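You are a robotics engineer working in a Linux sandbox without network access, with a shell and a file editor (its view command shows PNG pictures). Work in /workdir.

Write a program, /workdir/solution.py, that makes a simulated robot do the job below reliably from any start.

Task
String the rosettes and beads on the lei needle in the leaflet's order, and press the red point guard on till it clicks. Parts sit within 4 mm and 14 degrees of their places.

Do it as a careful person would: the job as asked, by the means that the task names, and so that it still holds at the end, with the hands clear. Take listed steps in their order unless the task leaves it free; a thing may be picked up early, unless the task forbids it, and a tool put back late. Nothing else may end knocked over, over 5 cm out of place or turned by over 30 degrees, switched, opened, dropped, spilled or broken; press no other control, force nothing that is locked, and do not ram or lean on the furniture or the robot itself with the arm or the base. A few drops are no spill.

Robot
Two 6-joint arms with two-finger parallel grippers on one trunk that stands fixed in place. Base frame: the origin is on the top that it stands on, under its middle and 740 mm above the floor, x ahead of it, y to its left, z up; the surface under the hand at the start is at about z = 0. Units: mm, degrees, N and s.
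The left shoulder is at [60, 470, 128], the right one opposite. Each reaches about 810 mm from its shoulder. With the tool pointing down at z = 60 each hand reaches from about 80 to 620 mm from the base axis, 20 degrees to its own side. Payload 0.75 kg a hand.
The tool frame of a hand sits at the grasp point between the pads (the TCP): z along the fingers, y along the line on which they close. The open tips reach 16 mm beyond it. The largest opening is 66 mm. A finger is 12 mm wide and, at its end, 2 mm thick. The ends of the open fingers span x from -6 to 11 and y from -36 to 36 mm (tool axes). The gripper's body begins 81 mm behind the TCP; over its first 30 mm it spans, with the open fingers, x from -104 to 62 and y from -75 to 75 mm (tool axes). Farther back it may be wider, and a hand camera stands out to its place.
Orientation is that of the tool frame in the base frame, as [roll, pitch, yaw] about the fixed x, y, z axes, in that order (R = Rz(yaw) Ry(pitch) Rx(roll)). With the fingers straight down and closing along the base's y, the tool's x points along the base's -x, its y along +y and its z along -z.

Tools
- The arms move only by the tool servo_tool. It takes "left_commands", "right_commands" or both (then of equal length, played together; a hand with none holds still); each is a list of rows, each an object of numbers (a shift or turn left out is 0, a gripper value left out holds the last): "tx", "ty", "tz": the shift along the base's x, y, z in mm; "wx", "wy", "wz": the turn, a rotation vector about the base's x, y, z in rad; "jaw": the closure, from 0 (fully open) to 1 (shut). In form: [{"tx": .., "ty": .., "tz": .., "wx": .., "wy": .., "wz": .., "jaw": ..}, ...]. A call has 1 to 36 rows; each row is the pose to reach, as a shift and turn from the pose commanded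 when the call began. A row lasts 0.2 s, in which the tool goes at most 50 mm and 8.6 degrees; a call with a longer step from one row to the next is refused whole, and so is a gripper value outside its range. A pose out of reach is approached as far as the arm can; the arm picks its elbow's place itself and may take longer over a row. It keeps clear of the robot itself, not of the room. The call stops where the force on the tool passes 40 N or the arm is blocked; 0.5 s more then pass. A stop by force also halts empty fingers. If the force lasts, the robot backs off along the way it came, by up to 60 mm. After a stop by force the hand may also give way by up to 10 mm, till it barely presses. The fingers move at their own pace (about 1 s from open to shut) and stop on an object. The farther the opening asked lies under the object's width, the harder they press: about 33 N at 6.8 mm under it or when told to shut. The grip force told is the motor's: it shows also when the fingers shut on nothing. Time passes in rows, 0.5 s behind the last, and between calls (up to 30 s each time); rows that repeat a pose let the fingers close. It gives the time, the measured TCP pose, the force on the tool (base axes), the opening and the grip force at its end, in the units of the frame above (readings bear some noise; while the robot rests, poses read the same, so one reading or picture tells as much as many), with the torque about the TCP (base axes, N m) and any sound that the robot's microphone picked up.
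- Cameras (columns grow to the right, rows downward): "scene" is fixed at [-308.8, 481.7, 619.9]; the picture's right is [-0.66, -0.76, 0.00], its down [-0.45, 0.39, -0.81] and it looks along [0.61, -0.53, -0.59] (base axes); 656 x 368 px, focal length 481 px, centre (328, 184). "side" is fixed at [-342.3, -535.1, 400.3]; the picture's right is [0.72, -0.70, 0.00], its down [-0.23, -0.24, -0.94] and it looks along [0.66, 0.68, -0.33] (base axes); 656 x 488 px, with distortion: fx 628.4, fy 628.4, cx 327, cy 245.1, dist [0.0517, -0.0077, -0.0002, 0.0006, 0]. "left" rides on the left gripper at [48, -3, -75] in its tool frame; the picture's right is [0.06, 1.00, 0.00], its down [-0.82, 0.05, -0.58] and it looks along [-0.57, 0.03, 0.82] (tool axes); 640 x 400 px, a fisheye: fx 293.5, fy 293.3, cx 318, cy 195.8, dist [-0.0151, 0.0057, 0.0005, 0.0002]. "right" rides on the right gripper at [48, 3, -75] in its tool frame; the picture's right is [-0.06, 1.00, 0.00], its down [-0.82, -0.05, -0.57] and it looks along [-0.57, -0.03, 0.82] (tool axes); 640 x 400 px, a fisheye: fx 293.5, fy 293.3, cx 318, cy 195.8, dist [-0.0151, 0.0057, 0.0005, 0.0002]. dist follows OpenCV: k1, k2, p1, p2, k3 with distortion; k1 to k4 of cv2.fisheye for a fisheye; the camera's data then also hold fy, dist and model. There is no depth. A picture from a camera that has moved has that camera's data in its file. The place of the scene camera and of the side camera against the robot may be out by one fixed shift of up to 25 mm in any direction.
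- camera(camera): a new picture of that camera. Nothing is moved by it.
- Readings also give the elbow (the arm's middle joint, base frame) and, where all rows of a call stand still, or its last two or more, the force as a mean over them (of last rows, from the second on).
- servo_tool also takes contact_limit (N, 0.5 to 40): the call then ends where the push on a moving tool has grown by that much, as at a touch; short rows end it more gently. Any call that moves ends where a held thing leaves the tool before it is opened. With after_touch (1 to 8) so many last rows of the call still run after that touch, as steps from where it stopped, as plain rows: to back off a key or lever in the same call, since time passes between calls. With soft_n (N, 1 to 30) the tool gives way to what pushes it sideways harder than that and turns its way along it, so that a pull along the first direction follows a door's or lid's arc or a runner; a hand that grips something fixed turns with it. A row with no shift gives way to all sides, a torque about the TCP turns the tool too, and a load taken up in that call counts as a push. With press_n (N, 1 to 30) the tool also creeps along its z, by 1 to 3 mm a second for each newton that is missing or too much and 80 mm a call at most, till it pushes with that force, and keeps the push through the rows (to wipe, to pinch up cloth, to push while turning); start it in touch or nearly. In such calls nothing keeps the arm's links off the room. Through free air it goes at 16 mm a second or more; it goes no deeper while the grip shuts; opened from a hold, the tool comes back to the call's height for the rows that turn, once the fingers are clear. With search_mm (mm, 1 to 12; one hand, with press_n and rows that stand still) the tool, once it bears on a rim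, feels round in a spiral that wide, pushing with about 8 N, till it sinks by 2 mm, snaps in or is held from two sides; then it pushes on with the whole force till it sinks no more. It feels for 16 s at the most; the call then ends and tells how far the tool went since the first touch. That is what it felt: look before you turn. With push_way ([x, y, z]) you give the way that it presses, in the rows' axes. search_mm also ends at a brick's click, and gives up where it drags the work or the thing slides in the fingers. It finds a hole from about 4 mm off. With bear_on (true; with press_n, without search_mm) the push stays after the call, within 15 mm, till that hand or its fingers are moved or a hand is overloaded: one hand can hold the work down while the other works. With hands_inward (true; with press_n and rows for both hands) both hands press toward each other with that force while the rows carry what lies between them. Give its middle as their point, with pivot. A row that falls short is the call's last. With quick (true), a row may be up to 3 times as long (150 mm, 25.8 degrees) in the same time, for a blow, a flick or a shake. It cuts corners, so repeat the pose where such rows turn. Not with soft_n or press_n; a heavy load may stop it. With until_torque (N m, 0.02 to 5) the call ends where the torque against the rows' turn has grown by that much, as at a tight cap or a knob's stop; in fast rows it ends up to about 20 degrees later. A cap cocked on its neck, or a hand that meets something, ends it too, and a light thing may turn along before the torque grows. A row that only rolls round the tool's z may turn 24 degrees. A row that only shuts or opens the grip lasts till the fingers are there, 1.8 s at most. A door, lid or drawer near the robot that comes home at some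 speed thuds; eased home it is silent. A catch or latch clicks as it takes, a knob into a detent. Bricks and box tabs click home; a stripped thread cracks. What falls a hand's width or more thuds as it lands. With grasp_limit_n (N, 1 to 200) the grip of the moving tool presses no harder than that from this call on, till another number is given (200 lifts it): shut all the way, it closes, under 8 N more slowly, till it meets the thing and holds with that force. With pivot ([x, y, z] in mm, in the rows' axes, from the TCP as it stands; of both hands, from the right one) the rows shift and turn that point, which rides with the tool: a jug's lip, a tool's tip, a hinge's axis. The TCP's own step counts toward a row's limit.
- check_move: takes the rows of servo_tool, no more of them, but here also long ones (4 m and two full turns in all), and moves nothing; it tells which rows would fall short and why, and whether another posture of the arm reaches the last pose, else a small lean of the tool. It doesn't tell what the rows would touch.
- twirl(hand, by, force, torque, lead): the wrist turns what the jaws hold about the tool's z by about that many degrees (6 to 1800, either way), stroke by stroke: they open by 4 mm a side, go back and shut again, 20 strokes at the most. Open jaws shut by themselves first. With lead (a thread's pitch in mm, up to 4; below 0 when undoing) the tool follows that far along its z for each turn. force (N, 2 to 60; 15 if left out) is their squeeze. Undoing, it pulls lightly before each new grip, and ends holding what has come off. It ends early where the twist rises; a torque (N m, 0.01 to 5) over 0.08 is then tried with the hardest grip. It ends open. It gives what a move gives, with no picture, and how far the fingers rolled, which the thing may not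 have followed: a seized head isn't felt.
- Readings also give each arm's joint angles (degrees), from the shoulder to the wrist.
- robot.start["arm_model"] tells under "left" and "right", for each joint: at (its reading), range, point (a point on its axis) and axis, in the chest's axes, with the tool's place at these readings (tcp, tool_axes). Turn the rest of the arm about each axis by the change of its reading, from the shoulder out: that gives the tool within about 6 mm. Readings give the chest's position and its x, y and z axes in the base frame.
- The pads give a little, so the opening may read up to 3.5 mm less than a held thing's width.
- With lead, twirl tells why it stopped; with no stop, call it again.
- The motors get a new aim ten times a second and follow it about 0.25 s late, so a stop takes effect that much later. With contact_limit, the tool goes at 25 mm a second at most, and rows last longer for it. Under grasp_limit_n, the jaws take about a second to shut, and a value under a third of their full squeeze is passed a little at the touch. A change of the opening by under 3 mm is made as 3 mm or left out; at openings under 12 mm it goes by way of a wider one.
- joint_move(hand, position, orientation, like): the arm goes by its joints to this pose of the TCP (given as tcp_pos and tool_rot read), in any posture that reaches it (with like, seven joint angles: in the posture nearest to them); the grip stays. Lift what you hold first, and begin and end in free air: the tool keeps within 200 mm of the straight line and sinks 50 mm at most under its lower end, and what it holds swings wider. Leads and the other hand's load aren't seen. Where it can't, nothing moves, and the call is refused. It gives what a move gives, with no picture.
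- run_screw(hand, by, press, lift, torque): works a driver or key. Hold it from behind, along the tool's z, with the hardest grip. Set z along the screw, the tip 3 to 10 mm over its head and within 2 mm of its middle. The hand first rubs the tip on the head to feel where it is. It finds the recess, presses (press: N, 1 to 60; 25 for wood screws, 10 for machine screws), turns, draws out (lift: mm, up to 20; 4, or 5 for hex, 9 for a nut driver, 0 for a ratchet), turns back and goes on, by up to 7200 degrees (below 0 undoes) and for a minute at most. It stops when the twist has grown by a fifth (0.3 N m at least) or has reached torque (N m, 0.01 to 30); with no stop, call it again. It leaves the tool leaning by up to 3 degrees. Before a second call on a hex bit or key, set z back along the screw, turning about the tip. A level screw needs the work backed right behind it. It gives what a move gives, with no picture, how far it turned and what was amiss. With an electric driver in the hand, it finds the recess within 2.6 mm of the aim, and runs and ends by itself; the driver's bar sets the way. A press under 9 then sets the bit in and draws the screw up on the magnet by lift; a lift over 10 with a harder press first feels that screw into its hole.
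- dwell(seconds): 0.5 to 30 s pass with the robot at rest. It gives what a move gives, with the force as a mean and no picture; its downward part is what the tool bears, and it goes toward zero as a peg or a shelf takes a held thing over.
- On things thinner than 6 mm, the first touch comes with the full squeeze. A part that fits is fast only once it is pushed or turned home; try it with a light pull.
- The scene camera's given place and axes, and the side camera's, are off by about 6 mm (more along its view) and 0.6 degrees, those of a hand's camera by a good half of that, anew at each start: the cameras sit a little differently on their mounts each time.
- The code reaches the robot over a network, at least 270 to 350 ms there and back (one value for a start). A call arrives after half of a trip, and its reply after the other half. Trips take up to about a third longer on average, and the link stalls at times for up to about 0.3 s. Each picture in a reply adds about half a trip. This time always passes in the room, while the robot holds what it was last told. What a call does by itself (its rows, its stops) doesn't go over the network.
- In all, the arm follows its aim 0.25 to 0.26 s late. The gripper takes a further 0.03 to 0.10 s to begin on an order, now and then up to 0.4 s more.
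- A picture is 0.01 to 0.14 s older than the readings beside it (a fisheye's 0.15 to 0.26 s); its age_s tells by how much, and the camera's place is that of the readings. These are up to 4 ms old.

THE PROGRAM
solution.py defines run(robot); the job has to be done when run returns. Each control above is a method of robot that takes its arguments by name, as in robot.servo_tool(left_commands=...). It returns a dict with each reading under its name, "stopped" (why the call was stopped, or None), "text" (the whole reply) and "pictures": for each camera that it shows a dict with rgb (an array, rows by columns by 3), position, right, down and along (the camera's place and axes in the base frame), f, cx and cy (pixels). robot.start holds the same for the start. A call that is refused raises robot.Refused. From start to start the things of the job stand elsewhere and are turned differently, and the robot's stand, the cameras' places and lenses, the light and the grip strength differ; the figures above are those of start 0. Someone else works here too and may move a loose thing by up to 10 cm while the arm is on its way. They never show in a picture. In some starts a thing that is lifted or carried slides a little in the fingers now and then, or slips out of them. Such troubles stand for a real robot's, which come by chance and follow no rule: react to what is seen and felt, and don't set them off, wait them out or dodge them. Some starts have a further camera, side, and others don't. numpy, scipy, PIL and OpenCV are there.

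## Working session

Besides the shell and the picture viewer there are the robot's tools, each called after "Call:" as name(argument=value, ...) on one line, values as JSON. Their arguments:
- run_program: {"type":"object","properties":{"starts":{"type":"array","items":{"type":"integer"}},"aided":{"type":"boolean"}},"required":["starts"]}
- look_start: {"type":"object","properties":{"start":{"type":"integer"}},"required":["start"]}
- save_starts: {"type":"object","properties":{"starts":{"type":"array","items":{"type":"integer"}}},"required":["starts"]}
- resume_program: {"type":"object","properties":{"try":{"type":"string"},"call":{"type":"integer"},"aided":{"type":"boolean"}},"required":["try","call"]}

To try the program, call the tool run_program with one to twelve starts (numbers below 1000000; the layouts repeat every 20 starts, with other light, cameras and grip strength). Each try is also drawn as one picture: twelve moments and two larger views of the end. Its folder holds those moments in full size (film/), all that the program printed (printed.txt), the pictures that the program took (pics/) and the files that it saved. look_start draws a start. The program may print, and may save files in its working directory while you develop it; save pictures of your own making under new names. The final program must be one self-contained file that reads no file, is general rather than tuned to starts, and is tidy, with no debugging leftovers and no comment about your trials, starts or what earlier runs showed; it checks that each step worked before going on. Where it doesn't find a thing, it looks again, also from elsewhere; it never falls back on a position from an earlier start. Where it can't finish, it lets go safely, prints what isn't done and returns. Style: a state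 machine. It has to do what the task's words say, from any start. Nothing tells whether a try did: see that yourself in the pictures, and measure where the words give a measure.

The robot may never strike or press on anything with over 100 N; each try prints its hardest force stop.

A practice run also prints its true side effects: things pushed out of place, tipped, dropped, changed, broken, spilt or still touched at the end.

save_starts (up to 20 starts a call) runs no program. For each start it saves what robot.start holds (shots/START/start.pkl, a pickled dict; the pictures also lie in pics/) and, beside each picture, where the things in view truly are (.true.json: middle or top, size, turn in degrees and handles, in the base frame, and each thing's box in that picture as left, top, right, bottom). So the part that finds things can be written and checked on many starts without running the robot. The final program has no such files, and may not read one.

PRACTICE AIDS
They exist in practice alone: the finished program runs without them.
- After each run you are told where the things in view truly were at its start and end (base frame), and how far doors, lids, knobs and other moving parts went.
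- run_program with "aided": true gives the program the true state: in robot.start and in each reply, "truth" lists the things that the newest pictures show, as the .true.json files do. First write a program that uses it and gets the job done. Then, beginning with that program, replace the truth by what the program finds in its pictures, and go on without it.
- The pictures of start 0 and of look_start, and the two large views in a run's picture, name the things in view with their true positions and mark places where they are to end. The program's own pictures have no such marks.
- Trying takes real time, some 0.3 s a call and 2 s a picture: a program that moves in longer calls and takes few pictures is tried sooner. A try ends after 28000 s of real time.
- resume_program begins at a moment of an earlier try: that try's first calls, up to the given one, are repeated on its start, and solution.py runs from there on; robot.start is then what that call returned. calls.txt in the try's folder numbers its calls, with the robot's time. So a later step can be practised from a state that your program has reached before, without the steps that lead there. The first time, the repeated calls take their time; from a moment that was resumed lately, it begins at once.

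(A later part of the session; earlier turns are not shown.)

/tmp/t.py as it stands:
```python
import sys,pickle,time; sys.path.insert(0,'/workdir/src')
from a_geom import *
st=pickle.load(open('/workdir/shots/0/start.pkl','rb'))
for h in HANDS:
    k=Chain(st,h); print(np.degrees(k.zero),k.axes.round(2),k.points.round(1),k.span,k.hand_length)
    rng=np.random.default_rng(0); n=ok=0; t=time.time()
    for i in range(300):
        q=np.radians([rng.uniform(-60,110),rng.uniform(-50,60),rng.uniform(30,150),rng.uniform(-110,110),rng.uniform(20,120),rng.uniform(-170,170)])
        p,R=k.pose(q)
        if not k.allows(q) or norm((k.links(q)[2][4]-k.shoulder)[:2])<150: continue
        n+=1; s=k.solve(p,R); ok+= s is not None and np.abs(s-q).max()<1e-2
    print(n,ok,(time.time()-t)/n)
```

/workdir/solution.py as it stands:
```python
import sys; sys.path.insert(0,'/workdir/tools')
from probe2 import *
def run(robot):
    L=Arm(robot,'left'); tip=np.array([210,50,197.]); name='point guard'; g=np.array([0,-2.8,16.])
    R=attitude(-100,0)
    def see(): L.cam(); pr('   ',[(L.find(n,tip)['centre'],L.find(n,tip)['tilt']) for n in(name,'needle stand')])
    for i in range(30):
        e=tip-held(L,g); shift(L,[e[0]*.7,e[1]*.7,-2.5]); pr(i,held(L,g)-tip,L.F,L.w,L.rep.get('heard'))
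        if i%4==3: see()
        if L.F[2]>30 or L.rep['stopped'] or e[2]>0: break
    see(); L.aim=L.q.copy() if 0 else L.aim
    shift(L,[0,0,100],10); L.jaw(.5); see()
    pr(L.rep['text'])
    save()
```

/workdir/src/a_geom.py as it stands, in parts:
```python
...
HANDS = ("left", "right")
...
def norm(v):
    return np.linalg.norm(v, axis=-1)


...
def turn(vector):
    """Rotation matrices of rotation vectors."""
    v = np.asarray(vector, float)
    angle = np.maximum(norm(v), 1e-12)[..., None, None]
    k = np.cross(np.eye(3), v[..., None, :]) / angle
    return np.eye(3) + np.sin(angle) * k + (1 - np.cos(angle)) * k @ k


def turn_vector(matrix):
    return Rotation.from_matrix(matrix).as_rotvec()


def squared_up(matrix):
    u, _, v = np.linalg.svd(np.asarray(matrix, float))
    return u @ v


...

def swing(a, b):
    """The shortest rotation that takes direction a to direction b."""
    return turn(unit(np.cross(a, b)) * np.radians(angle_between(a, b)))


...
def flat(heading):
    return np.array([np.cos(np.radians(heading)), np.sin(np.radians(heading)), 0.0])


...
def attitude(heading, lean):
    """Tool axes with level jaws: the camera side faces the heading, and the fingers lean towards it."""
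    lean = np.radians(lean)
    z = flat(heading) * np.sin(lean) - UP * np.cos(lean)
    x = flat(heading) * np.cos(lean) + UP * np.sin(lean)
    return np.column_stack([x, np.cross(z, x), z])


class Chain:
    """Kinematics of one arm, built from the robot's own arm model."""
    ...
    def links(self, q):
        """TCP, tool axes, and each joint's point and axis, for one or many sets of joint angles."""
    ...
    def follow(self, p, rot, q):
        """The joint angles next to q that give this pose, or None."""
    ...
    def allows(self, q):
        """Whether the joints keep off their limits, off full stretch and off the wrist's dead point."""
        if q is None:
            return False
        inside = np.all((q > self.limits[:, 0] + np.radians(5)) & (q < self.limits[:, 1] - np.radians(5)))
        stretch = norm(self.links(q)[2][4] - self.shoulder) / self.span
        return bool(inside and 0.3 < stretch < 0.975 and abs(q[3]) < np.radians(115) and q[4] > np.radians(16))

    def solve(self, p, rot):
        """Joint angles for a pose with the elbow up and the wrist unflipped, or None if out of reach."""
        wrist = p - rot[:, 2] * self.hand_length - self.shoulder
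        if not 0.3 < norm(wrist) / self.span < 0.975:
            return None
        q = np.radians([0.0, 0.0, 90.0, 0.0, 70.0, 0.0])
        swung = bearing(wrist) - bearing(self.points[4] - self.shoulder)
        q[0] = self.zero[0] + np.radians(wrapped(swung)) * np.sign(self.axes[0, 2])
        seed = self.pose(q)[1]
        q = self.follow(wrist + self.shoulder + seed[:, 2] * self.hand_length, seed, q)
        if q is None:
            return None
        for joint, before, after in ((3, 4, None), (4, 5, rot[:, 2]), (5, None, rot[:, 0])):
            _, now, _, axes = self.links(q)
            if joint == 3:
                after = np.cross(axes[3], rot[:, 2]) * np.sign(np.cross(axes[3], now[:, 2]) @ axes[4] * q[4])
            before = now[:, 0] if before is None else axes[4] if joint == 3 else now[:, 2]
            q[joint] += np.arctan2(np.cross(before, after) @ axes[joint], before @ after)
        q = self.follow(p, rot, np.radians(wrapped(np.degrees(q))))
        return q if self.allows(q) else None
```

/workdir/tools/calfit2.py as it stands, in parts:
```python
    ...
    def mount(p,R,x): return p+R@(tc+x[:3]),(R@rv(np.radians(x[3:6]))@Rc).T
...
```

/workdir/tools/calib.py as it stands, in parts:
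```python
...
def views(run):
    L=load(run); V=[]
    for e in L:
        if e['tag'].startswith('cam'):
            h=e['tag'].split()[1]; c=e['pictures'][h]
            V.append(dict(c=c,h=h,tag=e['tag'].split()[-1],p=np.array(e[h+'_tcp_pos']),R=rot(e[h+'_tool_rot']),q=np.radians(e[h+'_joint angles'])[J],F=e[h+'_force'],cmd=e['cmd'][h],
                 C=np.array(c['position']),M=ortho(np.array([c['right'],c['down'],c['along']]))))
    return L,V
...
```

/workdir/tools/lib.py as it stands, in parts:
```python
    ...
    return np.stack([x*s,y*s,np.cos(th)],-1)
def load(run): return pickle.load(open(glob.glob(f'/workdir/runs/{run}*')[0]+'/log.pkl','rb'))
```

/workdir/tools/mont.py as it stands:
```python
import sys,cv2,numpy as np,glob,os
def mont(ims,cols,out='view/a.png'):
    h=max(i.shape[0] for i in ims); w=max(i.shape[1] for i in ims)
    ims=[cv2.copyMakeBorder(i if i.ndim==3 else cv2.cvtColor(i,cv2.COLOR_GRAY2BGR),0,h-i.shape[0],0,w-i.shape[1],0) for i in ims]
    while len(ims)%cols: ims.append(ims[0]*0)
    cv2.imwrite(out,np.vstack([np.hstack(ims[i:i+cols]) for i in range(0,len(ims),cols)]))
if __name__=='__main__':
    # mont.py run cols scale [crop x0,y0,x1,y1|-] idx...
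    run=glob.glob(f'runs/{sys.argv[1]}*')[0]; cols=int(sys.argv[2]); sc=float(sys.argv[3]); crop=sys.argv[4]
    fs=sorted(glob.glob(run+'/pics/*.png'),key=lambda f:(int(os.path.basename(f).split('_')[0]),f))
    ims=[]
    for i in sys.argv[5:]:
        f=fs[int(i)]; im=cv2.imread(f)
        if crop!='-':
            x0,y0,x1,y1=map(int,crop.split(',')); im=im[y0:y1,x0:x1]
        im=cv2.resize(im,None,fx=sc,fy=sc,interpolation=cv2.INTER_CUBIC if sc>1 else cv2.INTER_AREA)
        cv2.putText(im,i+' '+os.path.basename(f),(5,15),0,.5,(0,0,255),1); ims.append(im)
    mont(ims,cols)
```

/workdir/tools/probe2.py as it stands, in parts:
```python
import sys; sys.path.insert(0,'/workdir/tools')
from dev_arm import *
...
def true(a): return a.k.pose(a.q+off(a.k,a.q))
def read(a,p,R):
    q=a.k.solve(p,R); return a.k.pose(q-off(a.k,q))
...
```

```bash
cd /workdir; python3 - <<'E'
s=open('src/a_geom.py').read()
i=s.index('        for joint, before, after in'); j=s.index('        q = self.follow(p, rot, np.radians(wrapped')
s=s[:i]+'''        forearm = self.links(q)[3][3]
        q[3] += turn_about(forearm, seed[:, 2], rot[:, 2])
        for joint, column in ((4, 2), (5, 0)):
            _, now, _, axes = self.links(q)
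            q[joint] += turn_about(axes[joint], now[:, column], rot[:, column])
'''+s[j:]
s=s.replace('''def swing(a, b):''','''def turn_about(axis, a, b):
    """The angle about the axis that brings direction a round to direction b."""
    a, b = np.cross(axis, a), np.cross(axis, b)
    return np.arctan2(np.cross(a, b) @ axis, a @ b)


def swing(a, b):''')
open('src/a_geom.py','w').write(s)
E
python3 /tmp/t.py | grep -v '\['
cat > src/b_view.py <<'E'


# ----------------------------------------------------------------------------- pictures

class View:
    """A hand camera's picture, with the joint readings and the opening at which it was taken."""

    def __init__(self, arm, picture):
        self.arm, self.q, self.width = arm, arm.q.copy(), arm.width
        self.rgb = np.asarray(picture["rgb"], np.uint8)
        self.focal = np.array([picture["f"], picture["fy"]])
        self.middle = np.array([picture["cx"], picture["cy"]])
        self.dist = np.r_[picture["dist"][3::-1], 1.0]

    def eye(self):
        """The camera's place and axes in the base frame, by the arm's present calibration."""
        return self.arm.eye(self.q)

    def pixels(self, local):
        """Where points given in the camera's axes show in the picture."""
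        side = np.maximum(norm(local[..., :2]), 1e-9)
        angle = np.arctan2(side, local[..., 2])
        return self.middle + self.focal * local[..., :2] * (angle * np.polyval(self.dist, angle ** 2) / side)[..., None]

    def project(self, points):
        place, axes = self.eye()
        return self.pixels((np.asarray(points, float) - place) @ axes)

    def rays(self, pixels):
        """Directions in the base frame along which the camera sees these pixels."""
        plane = (np.asarray(pixels, float) - self.middle) / self.focal
        spread = angle = np.maximum(norm(plane), 1e-9)
        for _ in range(5):
            angle = spread / np.polyval(self.dist, angle ** 2)
        local = np.concatenate([plane * (np.sin(angle) / spread)[..., None], np.cos(angle)[..., None]], -1)
        return local @ self.eye()[1].T

    def on_level(self, pixels, height):
        """The points at this height that the pixels show."""
        place, rays = self.eye()[0], self.rays(pixels)
        return place + rays * ((height - place[2]) / np.minimum(rays[..., 2], -1e-3))[..., None]
E
cat > src/d_arm.py <<'E'


# ----------------------------------------------------------------------------- arms

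class Trouble(Exception):
    """A step did not come out as it should."""


class Arm:
    """One arm: its readings, its calibration and the ways it moves. Poses are true ones unless named as read."""

    def __init__(self, robot, hand):
        self.robot, self.hand = robot, hand
        self.side = 1 if hand == "left" else -1
        self.chain = Chain(robot.start, hand)
        self.errors = np.zeros(17)  # joint offsets (6), sag (5), shift (3) and turn (3) of the camera's mount
        self.heard = []
        self.note(robot.start)
        self.aim = p, rot = self.chain.pose(self.q)
        picture = robot.start["pictures"][hand]
        self.mount = (rot.T @ (np.array(picture["position"]) - p),
                      rot.T @ squared_up(np.transpose([picture[k] for k in ("right", "down", "along")])))

    def note(self, reply):
        """Take over the readings of a reply."""
        def reading(name):
            return np.array(reply[f"{self.hand}_{name}"], float)

        rot = Rotation.from_euler("xyz", reading("tool_rot"), degrees=True).as_matrix()
        coarse = np.radians(reading("joint angles"))[self.chain.live]
        fine = self.chain.follow(reading("tcp_pos"), rot, coarse)
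        self.q = coarse if fine is None else fine
        self.force, self.width = reading("force"), float(reading("grip_width"))
        if reply.get("heard"):
            self.heard.append(str(reply["heard"]))

    def bend(self, q, errors=None):
        """How far the true joint angles lie from their readings."""
        errors = self.errors if errors is None else errors
        p, rot, points, axes = self.chain.links(q)
        levers = np.cross(axes, (p - 110 * rot[..., 2])[..., None, :] - points)[..., 2] / 300
        return np.radians(errors[:6] + np.r_[0, errors[6:11]] * levers)

    def joints(self):
        return self.q + self.bend(self.q)

    def pose(self):
        return self.chain.pose(self.joints())

    def camera_in_tool(self, errors=None):
        errors = self.errors if errors is None else errors
        return self.mount[0] + errors[11:14], turn(np.radians(errors[14:17])) @ self.mount[1]

    def eye(self, q, errors=None):
        p, rot = self.chain.pose(q + self.bend(q, errors))
        place, axes = self.camera_in_tool(errors)
        return p + rot @ place, rot @ axes

    def look(self):
        return View(self, self.robot.camera(camera=self.hand)["pictures"][self.hand])

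    def play(self, poses, opening=None, **options):
        """Run through poses as read; a stop or a pose out of reach raises Trouble."""
        rows = []
        for p, rot in poses:
            step = np.r_[p - self.aim[0], turn_vector(rot @ self.aim[1].T)]
            rows.append(dict(zip(("tx", "ty", "tz", "wx", "wy", "wz"), map(float, step))))
            if opening is not None:
                rows[-1]["jaw"] = float(np.clip(1 - opening / WIDEST, 0, 1))
        try:
            reply = self.robot.servo_tool(**{self.hand + "_commands": rows}, **options)
        except self.robot.Refused as refusal:
            raise Trouble(f"a move was refused ({refusal})")
        self.note(reply)
        self.aim = poses[-1]
        if reply["stopped"] or "out of reach" in reply["text"]:
            self.aim = self.chain.pose(self.q)
            raise Trouble(f"the {self.hand} arm did not get through its move ({reply['stopped'] or 'out of reach'})")

    def travel(self, legs, opening=None, pace=30.0):
        """Follow legs of true joint angles, resting a moment at the end of each."""
        poses = [self.aim]
        for leg in legs:
            for p, rot in zip(*self.chain.pose(leg - self.bend(leg))):
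                poses += [(p, rot)]
            poses += [poses[-1]]
        poses = paced(poses, pace) + [poses[-1]]
        for first in range(0, len(poses), 36):
            self.play(poses[first:first + 36], opening)

    def nudge(self, shift, rows=1, **options):
        p, rot = self.aim
        self.play([(p + np.asarray(shift, float) * (i + 1) / rows, rot) for i in range(rows)], **options)

    def set_opening(self, opening, **options):
        self.play([self.aim] * 6, opening, **options)


def paced(poses, pace):
    """Rows along a string of poses, none longer than the pace or than a small turn; repeated poses stay."""
    rows, last = [], poses[0]
    for i in range(1, len(poses)):
        here, after = poses[i], poses[min(i + 1, len(poses) - 1)]
        if here is not after and here is not poses[i - 1] and stride(last, after, pace) <= 1:
            continue
        count = max(1, int(np.ceil(stride(last, here, pace))))
        spin = turn_vector(here[1] @ last[1].T)
        rows += [(last[0] + (here[0] - last[0]) * k / count, turn(spin * k / count) @ last[1])
                 for k in range(1, count + 1)]
        last = here
    return rows


def stride(a, b, pace):
    return max(norm(b[0] - a[0]) / pace, np.degrees(norm(turn_vector(b[1] @ a[1].T))) / 7)
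E
cat > src/c_room.py <<'E'


# ----------------------------------------------------------------------------- keeping clear

WIDEST = 66.0
TRAVEL_HEIGHT = 285.0
FINGER_BALLS = np.array([(1, 12, 6.5), (2, 1, 9), (5, -14, 12), (9, -34, 18), (14, -60, 25)], float)  # out, z, radius
BODY_BALLS = np.array([(0, y, -100, 28) for y in (-52, -18, 18, 52)]
                      + [(-78, 0, -105, 33), (-42, 0, -115, 25), (50, 0, -82, 18),
                         (0, 0, -135, 36), (0, 0, -170, 38), (0, 0, -205, 44)], float)
FINGERS = slice(0, 2 * len(FINGER_BALLS))
BODY = slice(2 * len(FINGER_BALLS), None)


def arm_balls(chain, q, opening):
    """Centres and radii of balls that wrap the fingers, the hand and the arm at these joint angles."""
    p, rot, points, _ = chain.links(q)
    fingers = [(0, side * (opening / 2 + out), z, radius) for side in (-1, 1) for out, z, radius in FINGER_BALLS]
    hand = np.vstack([fingers, BODY_BALLS])
    shoulder, elbow, wrist = (points[..., i, None, :] for i in (1, 2, 4))
    steps = np.linspace(0.15, 1, 7)[:, None]
    centres = [p[..., None, :] + hand[:, :3] @ np.swapaxes(rot, -1, -2),
               wrist + (elbow - wrist) * steps, shoulder + (elbow - shoulder) * steps[2:]]
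    return np.concatenate(centres, -2), np.r_[hand[:, 3], 48, 44, 34, 32, 32, 38, 45, [40] * 5]


class Room:
    """What an arm has to keep clear of: upright posts, balls, the leaflet's easel and the table."""

    def __init__(self, arm, other, posts, easel):
        trunk = [(-0.3 * max(z - 90, 0), 0, z, 28) for z in range(110, 600, 30)]
        centres, radii = arm_balls(other.chain, other.joints(), other.width)
        bases = [(0, 0, 50, 110)] + [(*a.chain.shoulder[:2], *size) for a in (arm, other) for size in ((112, 25), (70, 160))]
        self.arm, self.easel = arm, easel
        self.balls = np.vstack([trunk, np.c_[centres, radii + 10]])
        self.posts = np.array(bases + list(posts), float)

    def gaps(self, q, opening):
        """The free space round each of the arm's balls."""
        centres, radii = arm_balls(self.arm.chain, q, opening)
        sideways = norm(centres[..., None, :2] - self.posts[:, :2]) - self.posts[:, 2]
        above = centres[..., None, 2] - self.posts[:, 3]
        gaps = np.hypot(np.maximum(sideways, 0), np.maximum(above, 0)).min(-1)
        gaps = np.minimum(gaps, (norm(centres[..., None, :] - self.balls[:, :3]) - self.balls[:, 3]).min(-1))
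        gaps = np.minimum(gaps, (centres @ self.easel[:, :3].T - self.easel[:, 3]).max(-1))
        gaps[..., BODY] = np.minimum(gaps[..., BODY], centres[..., BODY, 2] - BOARD_TOP)
        return (gaps - radii)[..., :-5]

    def rise(self, q, top):
        """Joint angles along the way straight up from q to this height, or as far as the arm reaches."""
        chain, path = self.arm.chain, [q]
        p, rot = chain.pose(q)
        for z in np.linspace(p[2], max(top, p[2]), int(np.ceil(max(top - p[2], 0) / 15)) + 1)[1:]:
            higher = chain.follow(np.r_[p[:2], z], rot, path[-1])
            if not chain.allows(higher):
                break
            path.append(higher)
        return np.array(path)

    def route(self, goal, opening, load=0.0):
        """Legs of joint angles that lead to the goal: up, across and down again."""
        chain, start = self.arm.chain, self.arm.joints()
        hub = chain.solve(np.r_[chain.shoulder[:2] + 300 * flat(-45 * self.arm.side)[:2], 320], attitude(135 * self.arm.side, 0))
        for top, by_hub in ((0, 0), (110, 0), (TRAVEL_HEIGHT, 0), (TRAVEL_HEIGHT + 45, 0), (TRAVEL_HEIGHT, 1), (0, 1)):
            up, down = self.rise(start, top), self.rise(goal, top)[::-1]
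            stops = [up[-1]] + [np.r_[hub[:5], (start[5] + goal[5]) / 2]] * by_hub + [down[0]]
            across_ = np.vstack([np.linspace(a, b, int(np.degrees(np.abs(b - a).max()) / 1.5) + 2)
                                 for a, b in zip(stops, stops[1:])])
            tips = chain.pose(across_)[0]
            gaps = self.gaps(across_, opening)
            gaps[:, FINGERS] -= load
            short = norm(tips - tips[0]).max() < 90 and np.degrees(np.abs(goal - start).max()) < 25
            wanted = min(18.0, gaps[0].min() - 3, gaps[-1].min() - 3) if short else 18.0
            if gaps.min() >= wanted and (short or tips[:, 2].min() > 85) and self.gaps(down, opening).min() > -3:
                return [leg for leg in (up, across_, down) if len(leg) > 1]
        return None
E
cat > tools/build.py <<'E'
import sys,glob,os
os.chdir('/workdir')
s=''.join(open(f).read() for f in sorted(glob.glob('src/[a-z]_*.py')))
open('tools/sol.py','w').write(s)
if len(sys.argv)>1 and sys.argv[1]!='final': s+='\n\n'+''.join(open(f'dev/{a}.py').read() for a in sys.argv[1:])
if len(sys.argv)>1: open('solution.py','w').write(s)
E
mkdir -p dev; cat > dev/rec.py <<'E'
import pickle, os
np.set_printoptions(suppress=True, linewidth=200, precision=2)
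REC = []; _OUT = []
def pr(*a):
    if not _OUT: _OUT.append(open('out.txt', 'a'))
    print(*a, file=_OUT[0], flush=True)
def _look(self):
    rep = self.robot.camera(camera=self.hand); pic = rep['pictures'][self.hand]
    v = View(self, pic); v.truth = rep.get('truth'); v.index = len(REC)
    import sys; f = sys._getframe(1); tag = f.f_code.co_name + '<' + f.f_back.f_code.co_name
    r = dict(hand=self.hand, q=self.q.copy(), width=self.width, pic=pic, truth=v.truth, errors=self.errors.copy(), tag=tag, note=NOTE[0])
    REC.append(1)
    r['pic'] = dict(pic); r['pic']['rgb'] = cv2.imencode('.png', np.asarray(pic['rgb']))[1]
    with open('views.pkl', 'ab') as fh: pickle.dump(r, fh)
    return v
NOTE = ['']
Arm.look = _look
def dump_start(robot): pickle.dump({k: v for k, v in robot.start.items()}, open('start.pkl', 'wb'))
E
cat > dev/survey.py <<'E'
BOARD_TOP = 9.0
SURVEY = [(320, 300, 310, 180, 0, 66), (300, 150, 310, -170, -25, 66), (170, 200, 300, -150, 30, 50), (130, 90, 300, -110, 25, 66),
          (250, 60, 300, -95, 35, 40), (370, 130, 310, -100, 25, 66), (300, 330, 300, -80, 35, 20), (260, 380, 300, 150, 35, 66)]
def run(robot):
    dump_start(robot)
    arms = [Arm(robot, h) for h in HANDS]
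    easel = np.array([[-1, 0, 0, -480.], [0, 0, 1, 270.]])
    for arm in arms:
        p, rot = arm.pose(); arm.nudge([0, 0, max(0, 300 - p[2])], 4)
    def go(arm, x, y, z, heading, lean, opening):
        q = arm.chain.solve(np.array([x, y * arm.side, z], float), attitude(heading * arm.side, lean))
        if q is None: pr('unreachable', x, y, z, heading, lean); return False
        legs = Room(arm, arms[1 - arms.index(arm)], [(300, 0, 300, 215)], easel).route(q, 66)
        if legs is None: pr('no route', x, y, z, heading, lean); return False
        arm.travel(legs, opening); return True
    park = (300, 480, 320, 180, 0, 66)
    go(arms[1], *park)
    for arm in arms:
        for s in SURVEY:
            if go(arm, *s): arm.look()
        go(arm, *park)
    robot.camera(camera='scene')
E
python3 tools/build.py rec survey; cat > /tmp/t2.py <<'E'
import sys,pickle,time; sys.path.insert(0,'/workdir')
import os; os.chdir('/tmp')
from solution import *
class Fake:
    class Refused(Exception): pass
    def __init__(s,n): s.start=pickle.load(open(f'/workdir/shots/{n}/start.pkl','rb'))
    def camera(s,camera): return dict(pictures=s.start['pictures'])
def play(self,poses,opening=None,**k):
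    last=self.aim
    for p in poses:
        assert stride(last,p,45)<1.2; last=p
        self.q=self.chain.follow(*p,self.q)
    self.aim=poses[-1]; print(self.hand,len(poses),poses[-1][0],np.degrees(self.q))
Arm.play=play
t=time.time(); run(Fake(0)); print(time.time()-t)
E
rm -f /tmp/out.txt; python3 /tmp/t2.py; cat /tmp/out.txt
```

```text
227 196 0.004883940524466762
227 196 0.005351445748417388
left 4 [301.5 185.2 300. ] [ 49.64   5.56  69.2    0.06 106.46  49.42]
right 4 [ 327.5 -131.8  300. ] [ 51.64  19.59  49.11  -0.02 112.69  51.38]
right 18 [ 300. -480.  320.] [ -2.38 -19.82  92.51   0.   107.36  -2.43]
left 7 [320. 300. 310.] [ 33.13  -7.31  82.53   0.03 104.82  33.1 ]
left 8 [300. 150. 310.] [ 64.83   3.41  73.67 -24.14  95.45  70.87]
left 12 [170. 200. 300.] [ 48.19 -11.65  94.16  30.12 102.37  83.47]
left 9 [130.  90. 300.] [ 71.75  -7.41  88.24  15.47  79.4  141.51]
left 8 [250.  60. 300.] [ 55.91  -0.04  83.25  22.7   69.77 138.1 ]
left 8 [370. 130. 310.] [ 38.32  13.15  60.52  21.93  93.55 122.14]
left 11 [300. 330. 300.] [  7.03 -25.5  108.    33.37  86.56 108.21]
left 20 [300. 480. 320.] [ -2.39 -19.84  92.52   0.   107.36  -2.43]
right 10 [ 320. -300.  310.] [ 33.14  -7.3   82.51   0.03 104.83  33.1 ]
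right 8 [ 300. -150.  310.] [ 64.83   3.42  73.65 -24.14  95.46  70.86]
right 12 [ 170. -200.  300.] [ 48.18 -11.64  94.16  30.12 102.38  83.45]
right 9 [130. -90. 300.] [ 71.75  -7.42  88.25  15.47  79.4  141.5 ]
right 8 [250. -60. 300.] [ 55.91  -0.05  83.26  22.7   69.77 138.09]
right 8 [ 370. -130.  310.] [ 38.32  13.15  60.51  21.93  93.56 122.13]
right 11 [ 300. -330.  300.] [  7.02 -25.5  108.    33.38  86.57 108.19]
right 20 [ 300. -480.  320.] [ -2.38 -19.82  92.51   0.   107.36  -2.43]
0.5769214630126953
unreachable 260 380 300 150 35
unreachable 260 380 300 150 35
```

```bash
cd /workdir; python3 - <<'E'
s=open('src/a_geom.py').read()
s=s.replace('''        forearm = self.links(q)[3][3]
        q[3] += turn_about(forearm, seed[:, 2], rot[:, 2])
        for joint, column in ((4, 2), (5, 0)):
''','''        q[3:] = 0, np.pi / 2, 0
        for joint, column in ((3, 2), (4, 2), (5, 0)):
''')
open('src/a_geom.py','w').write(s)
s=open('dev/survey.py').read()
s=s.replace('(260, 380, 300, 150, 35, 66)','(300, 330, 310, 115, 10, 66)')
open('dev/survey.py','w').write(s)
E
python3 /tmp/t.py | grep -v '\['; python3 tools/build.py rec survey; rm -f /tmp/out.txt; python3 /tmp/t2.py | tail -4; cat /tmp/out.txt
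```

```text
227 225 0.004796457710770258
227 225 0.004835971126472372
right 11 [ 300. -330.  300.] [  7.02 -25.5  108.    33.38  86.57 108.19]
right 31 [ 300. -330.  310.] [ 33.93  -8.14  84.01  -5.6  112.66 -32.89]
right 15 [ 300. -480.  320.] [ -2.38 -19.82  92.51   0.   107.36  -2.43]
0.6894402503967285cat: /tmp/out.txt: No such file or directory
```

Call:
run_program(starts=[2,6], aided=true)

```text
start 2: the program ran to its end; ended at 77 s after 38 calls; force stops 0; side effects: none; picture: runs/015_start2/film.png
truly, at the start (base frame, mm): large black bead middle [125.0, -100.0, 20.0], turned 176.0 degrees; blue rosette middle [180.0, 285.0, 21.0], turned -90.0 degrees; purple bead middle [119.0, -171.0, 16.0], turned -128.0 degrees; pink rosette middle [180.0, 125.0, 21.0], turned -90.0 degrees; green bead middle [138.0, -265.0, 16.0], turned 48.0 degrees; white rosette middle [180.0, 205.0, 21.0], turned -90.0 degrees; large black bead middle [303.0, -313.0, 20.0], turned 49.0 degrees; pink rosette middle [270.0, 205.0, 21.0], turned -90.0 degrees; purple bead middle [287.0, -148.0, 16.0], turned 96.0 degrees; white rosette middle [270.0, 285.0, 21.0], turned -90.0 degrees; green bead middle [372.0, -94.0, 16.0], turned -106.0 degrees; blue rosette middle [270.0, 125.0, 21.0], turned -90.0 degrees; point guard middle [338.0, -46.0, 16.0], turned 77.0 degrees; lei leaflet middle [512.0, 97.0, 133.0], turned -94.0 degrees; lei needle board middle [245.0, 0.0, 12.0], turned -90.0 degrees; needle stand middle [210.0, 0.0, 103.0], turned -90.0 degrees
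truly, at the end (base frame, mm): large black bead middle [125.0, -100.0, 20.0], turned 176.0 degrees; blue rosette middle [180.0, 285.0, 21.0], turned -90.0 degrees; purple bead middle [119.0, -171.0, 16.0], turned -128.0 degrees; pink rosette middle [180.0, 125.0, 21.0], turned -90.0 degrees; green bead middle [138.0, -265.0, 16.0], turned 48.0 degrees; white rosette middle [180.0, 205.0, 21.0], turned -90.0 degrees; large black bead middle [303.0, -313.0, 20.0], turned 49.0 degrees; pink rosette middle [270.0, 205.0, 21.0], turned -90.0 degrees; purple bead middle [287.0, -148.0, 16.0], turned 96.0 degrees; white rosette middle [270.0, 285.0, 21.0], turned -90.0 degrees; green bead middle [372.0, -94.0, 16.0], turned -106.0 degrees; blue rosette middle [270.0, 125.0, 21.0], turned -90.0 degrees; point guard middle [338.0, -46.0, 16.0], turned 77.0 degrees; teal t-shirt middle [465.0, -556.0, 28.0], its own corners (two of the hem, then the upper outer ends) [[402.0, -538.0, 2.0], [431.0, -625.0, 2.0], [461.0, -652.0, 1.0], [421.0, -474.0, 1.0]], the middle of its top edge [565.0, -577.0, 2.0], 20% lying open; folded teal t-shirt middle [90.0, -725.0, 31.0], turned -89.0 degrees; folded teal t-shirt middle [100.0, -721.0, 10.0], turned -91.0 degrees

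start 6: the program ran to its end; ended at 76 s after 38 calls; force stops 0; side effects: none; picture: runs/015_start6/film.png
truly, at the start (base frame, mm): large black bead middle [283.0, -262.0, 20.0], turned -97.0 degrees; blue rosette middle [180.0, 335.0, 21.0], turned -90.0 degrees; purple bead middle [136.0, -76.0, 16.0], turned -66.0 degrees; pink rosette middle [180.0, 175.0, 21.0], turned -90.0 degrees; green bead middle [76.0, -238.0, 7.0], turned -2.0 degrees; white rosette middle [180.0, 255.0, 21.0], turned -90.0 degrees; large black bead middle [232.0, -144.0, 20.0], turned 170.0 degrees; pink rosette middle [270.0, 255.0, 21.0], turned -90.0 degrees; purple bead middle [363.0, 107.0, 16.0], turned 43.0 degrees; white rosette middle [270.0, 335.0, 21.0], turned -90.0 degrees; green bead middle [366.0, -55.0, 16.0], turned 81.0 degrees; blue rosette middle [270.0, 175.0, 21.0], turned -90.0 degrees; point guard middle [242.0, -99.0, 16.0], turned 107.0 degrees; lei leaflet middle [524.0, 101.0, 133.0], turned -89.0 degrees; lei needle board middle [245.0, 50.0, 12.0], turned -90.0 degrees; needle stand middle [210.0, 50.0, 103.0], turned -90.0 degrees
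truly, at the end (base frame, mm): large black bead middle [283.0, -262.0, 20.0], turned -97.0 degrees; blue rosette middle [180.0, 335.0, 21.0], turned -90.0 degrees; purple bead middle [136.0, -76.0, 16.0], turned -66.0 degrees; pink rosette middle [180.0, 175.0, 21.0], turned -90.0 degrees; green bead middle [76.0, -238.0, 7.0], turned -2.0 degrees; white rosette middle [180.0, 255.0, 21.0], turned -90.0 degrees; large black bead middle [232.0, -144.0, 20.0], turned 170.0 degrees; pink rosette middle [270.0, 255.0, 21.0], turned -90.0 degrees; purple bead middle [363.0, 107.0, 16.0], turned 43.0 degrees; white rosette middle [270.0, 335.0, 21.0], turned -90.0 degrees; green bead middle [366.0, -55.0, 16.0], turned 81.0 degrees; blue rosette middle [270.0, 175.0, 21.0], turned -90.0 degrees; point guard middle [242.0, -99.0, 16.0], turned 107.0 degrees; teal t-shirt middle [465.0, -506.0, 28.0], its own corners (two of the hem, then the upper outer ends) [[402.0, -488.0, 2.0], [431.0, -575.0, 2.0], [461.0, -602.0, 1.0], [421.0, -424.0, 1.0]], the middle of its top edge [565.0, -527.0, 2.0], 20% lying open; folded teal t-shirt middle [90.0, -675.0, 31.0], turned -89.0 degrees; folded teal t-shirt middle [100.0, -671.0, 10.0], turned -91.0 degrees
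```

```bash
cd /workdir; cat > tools/data.py <<'E'
import sys,pickle,glob,os,json
sys.path.insert(0,'/workdir/tools'); sys.path.insert(0,'/workdir')
import sol; from sol import *
from mont import mont
np.set_printoptions(suppress=True,linewidth=200,precision=2)
class Fake:
    class Refused(Exception): pass
    def __init__(s,start): s.start=start
def rundir(run): return sorted(glob.glob(f'/workdir/runs/{run}*'))[0] if not os.path.isdir(f'/workdir/runs/{run}') else f'/workdir/runs/{run}'
def load(run,limit=10**9,calibrated=False):
    d=rundir(run); robot=Fake(pickle.load(open(d+'/start.pkl','rb'))); arms={h:Arm(robot,h) for h in HANDS}; views=[]
    with open(d+'/views.pkl','rb') as f:
        while len(views)<limit:
            try: r=pickle.load(f)
            except EOFError: break
            a=arms[r['hand']]; a.q=r['q']; a.width=r['width']; r['pic']['rgb']=cv2.imdecode(r['pic']['rgb'],1)
            if calibrated: a.errors=r['errors']
            v=View(a,r['pic']); v.truth=r['truth']; v.tag=r['tag']; v.note=r['note']; v.index=len(views); views.append(v)
    return robot,arms,views
def bgr(v): return np.ascontiguousarray(v.rgb[...,::-1])
def label(im,t): cv2.putText(im,str(t),(5,15),0,.5,(0,0,255),1); return im
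def layout(n):
    T={}
    for f in glob.glob(f'/workdir/shots/{n%20}/pics/*.true.json'):
        for t in json.load(open(f))['things']: T[(t['name'],tuple(t['centre']))]=t
    return list(T.values())
E
python3 - <<'E'
import sys; sys.path.insert(0,'tools')
from data import *
r,a,V=load('015_start2')
mont([label(cv2.resize(bgr(v),None,fx=.75,fy=.75,interpolation=cv2.INTER_AREA),i) for i,v in enumerate(V)],4)
E
```

```text
(no output)
```

View /workdir/view/a.png

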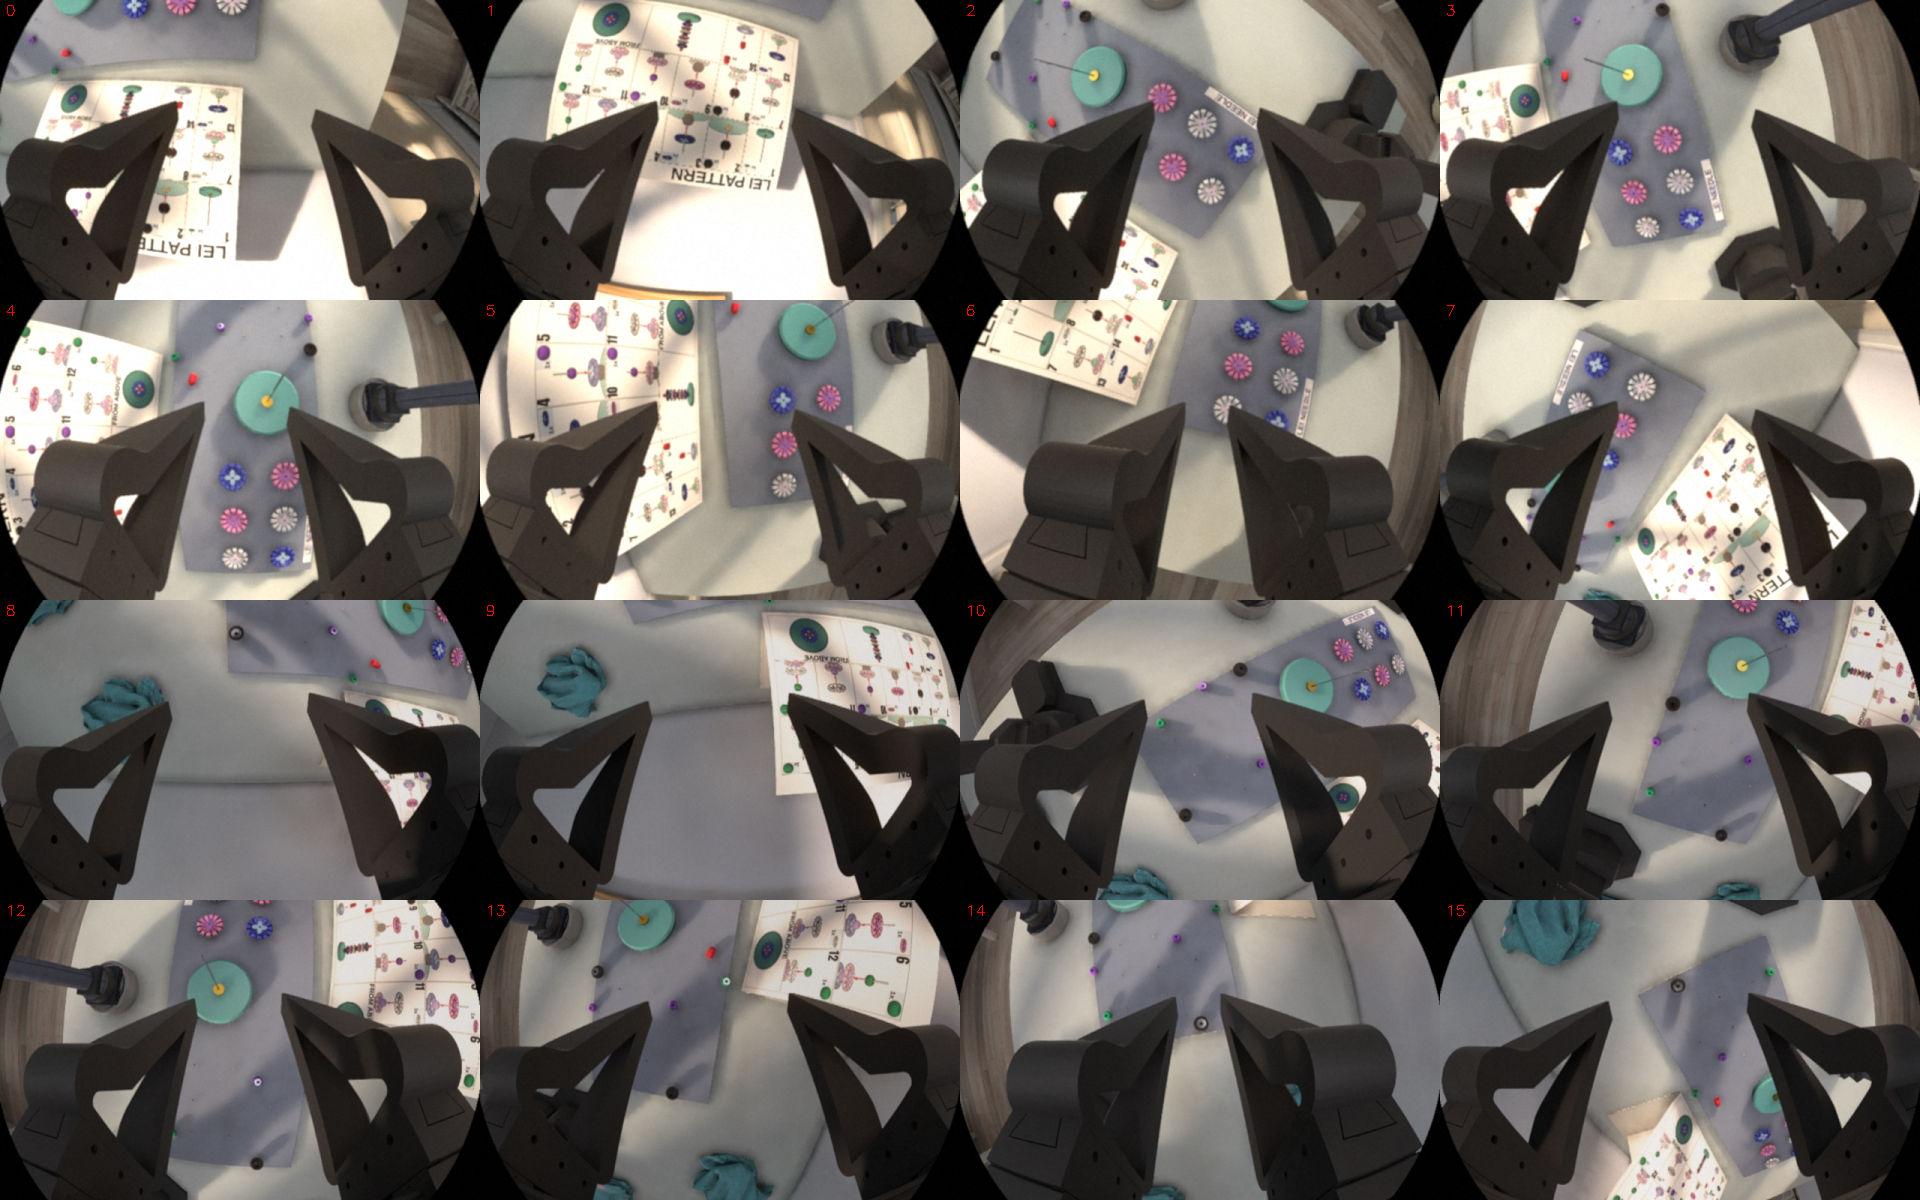

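```bash
cd /workdir; python3 - <<'E'
s=open('dev/survey.py').read()
i=s.index('SURVEY ='); j=s.index('def run')
s=s[:i]+'''SURVEY = [(290, 120, 310, -175, -25, 66), (350, 130, 310, -100, 25, 66), (250, 60, 300, -95, 35, 40), (130, 90, 300, -110, 25, 66),
          (170, 200, 300, -150, 30, 50), (280, 270, 300, -80, 35, 20), (240, 380, 300, 180, 15, 66), (300, 310, 310, 115, 10, 66)]
'''+s[j:]
open('dev/survey.py','w').write(s)
E
python3 tools/build.py rec survey; rm -f /tmp/out.txt; python3 /tmp/t2.py | tail -1; cat /tmp/out.txt
```

```text
0.7811760902404785
cat: /tmp/out.txt: No such file or directory
```

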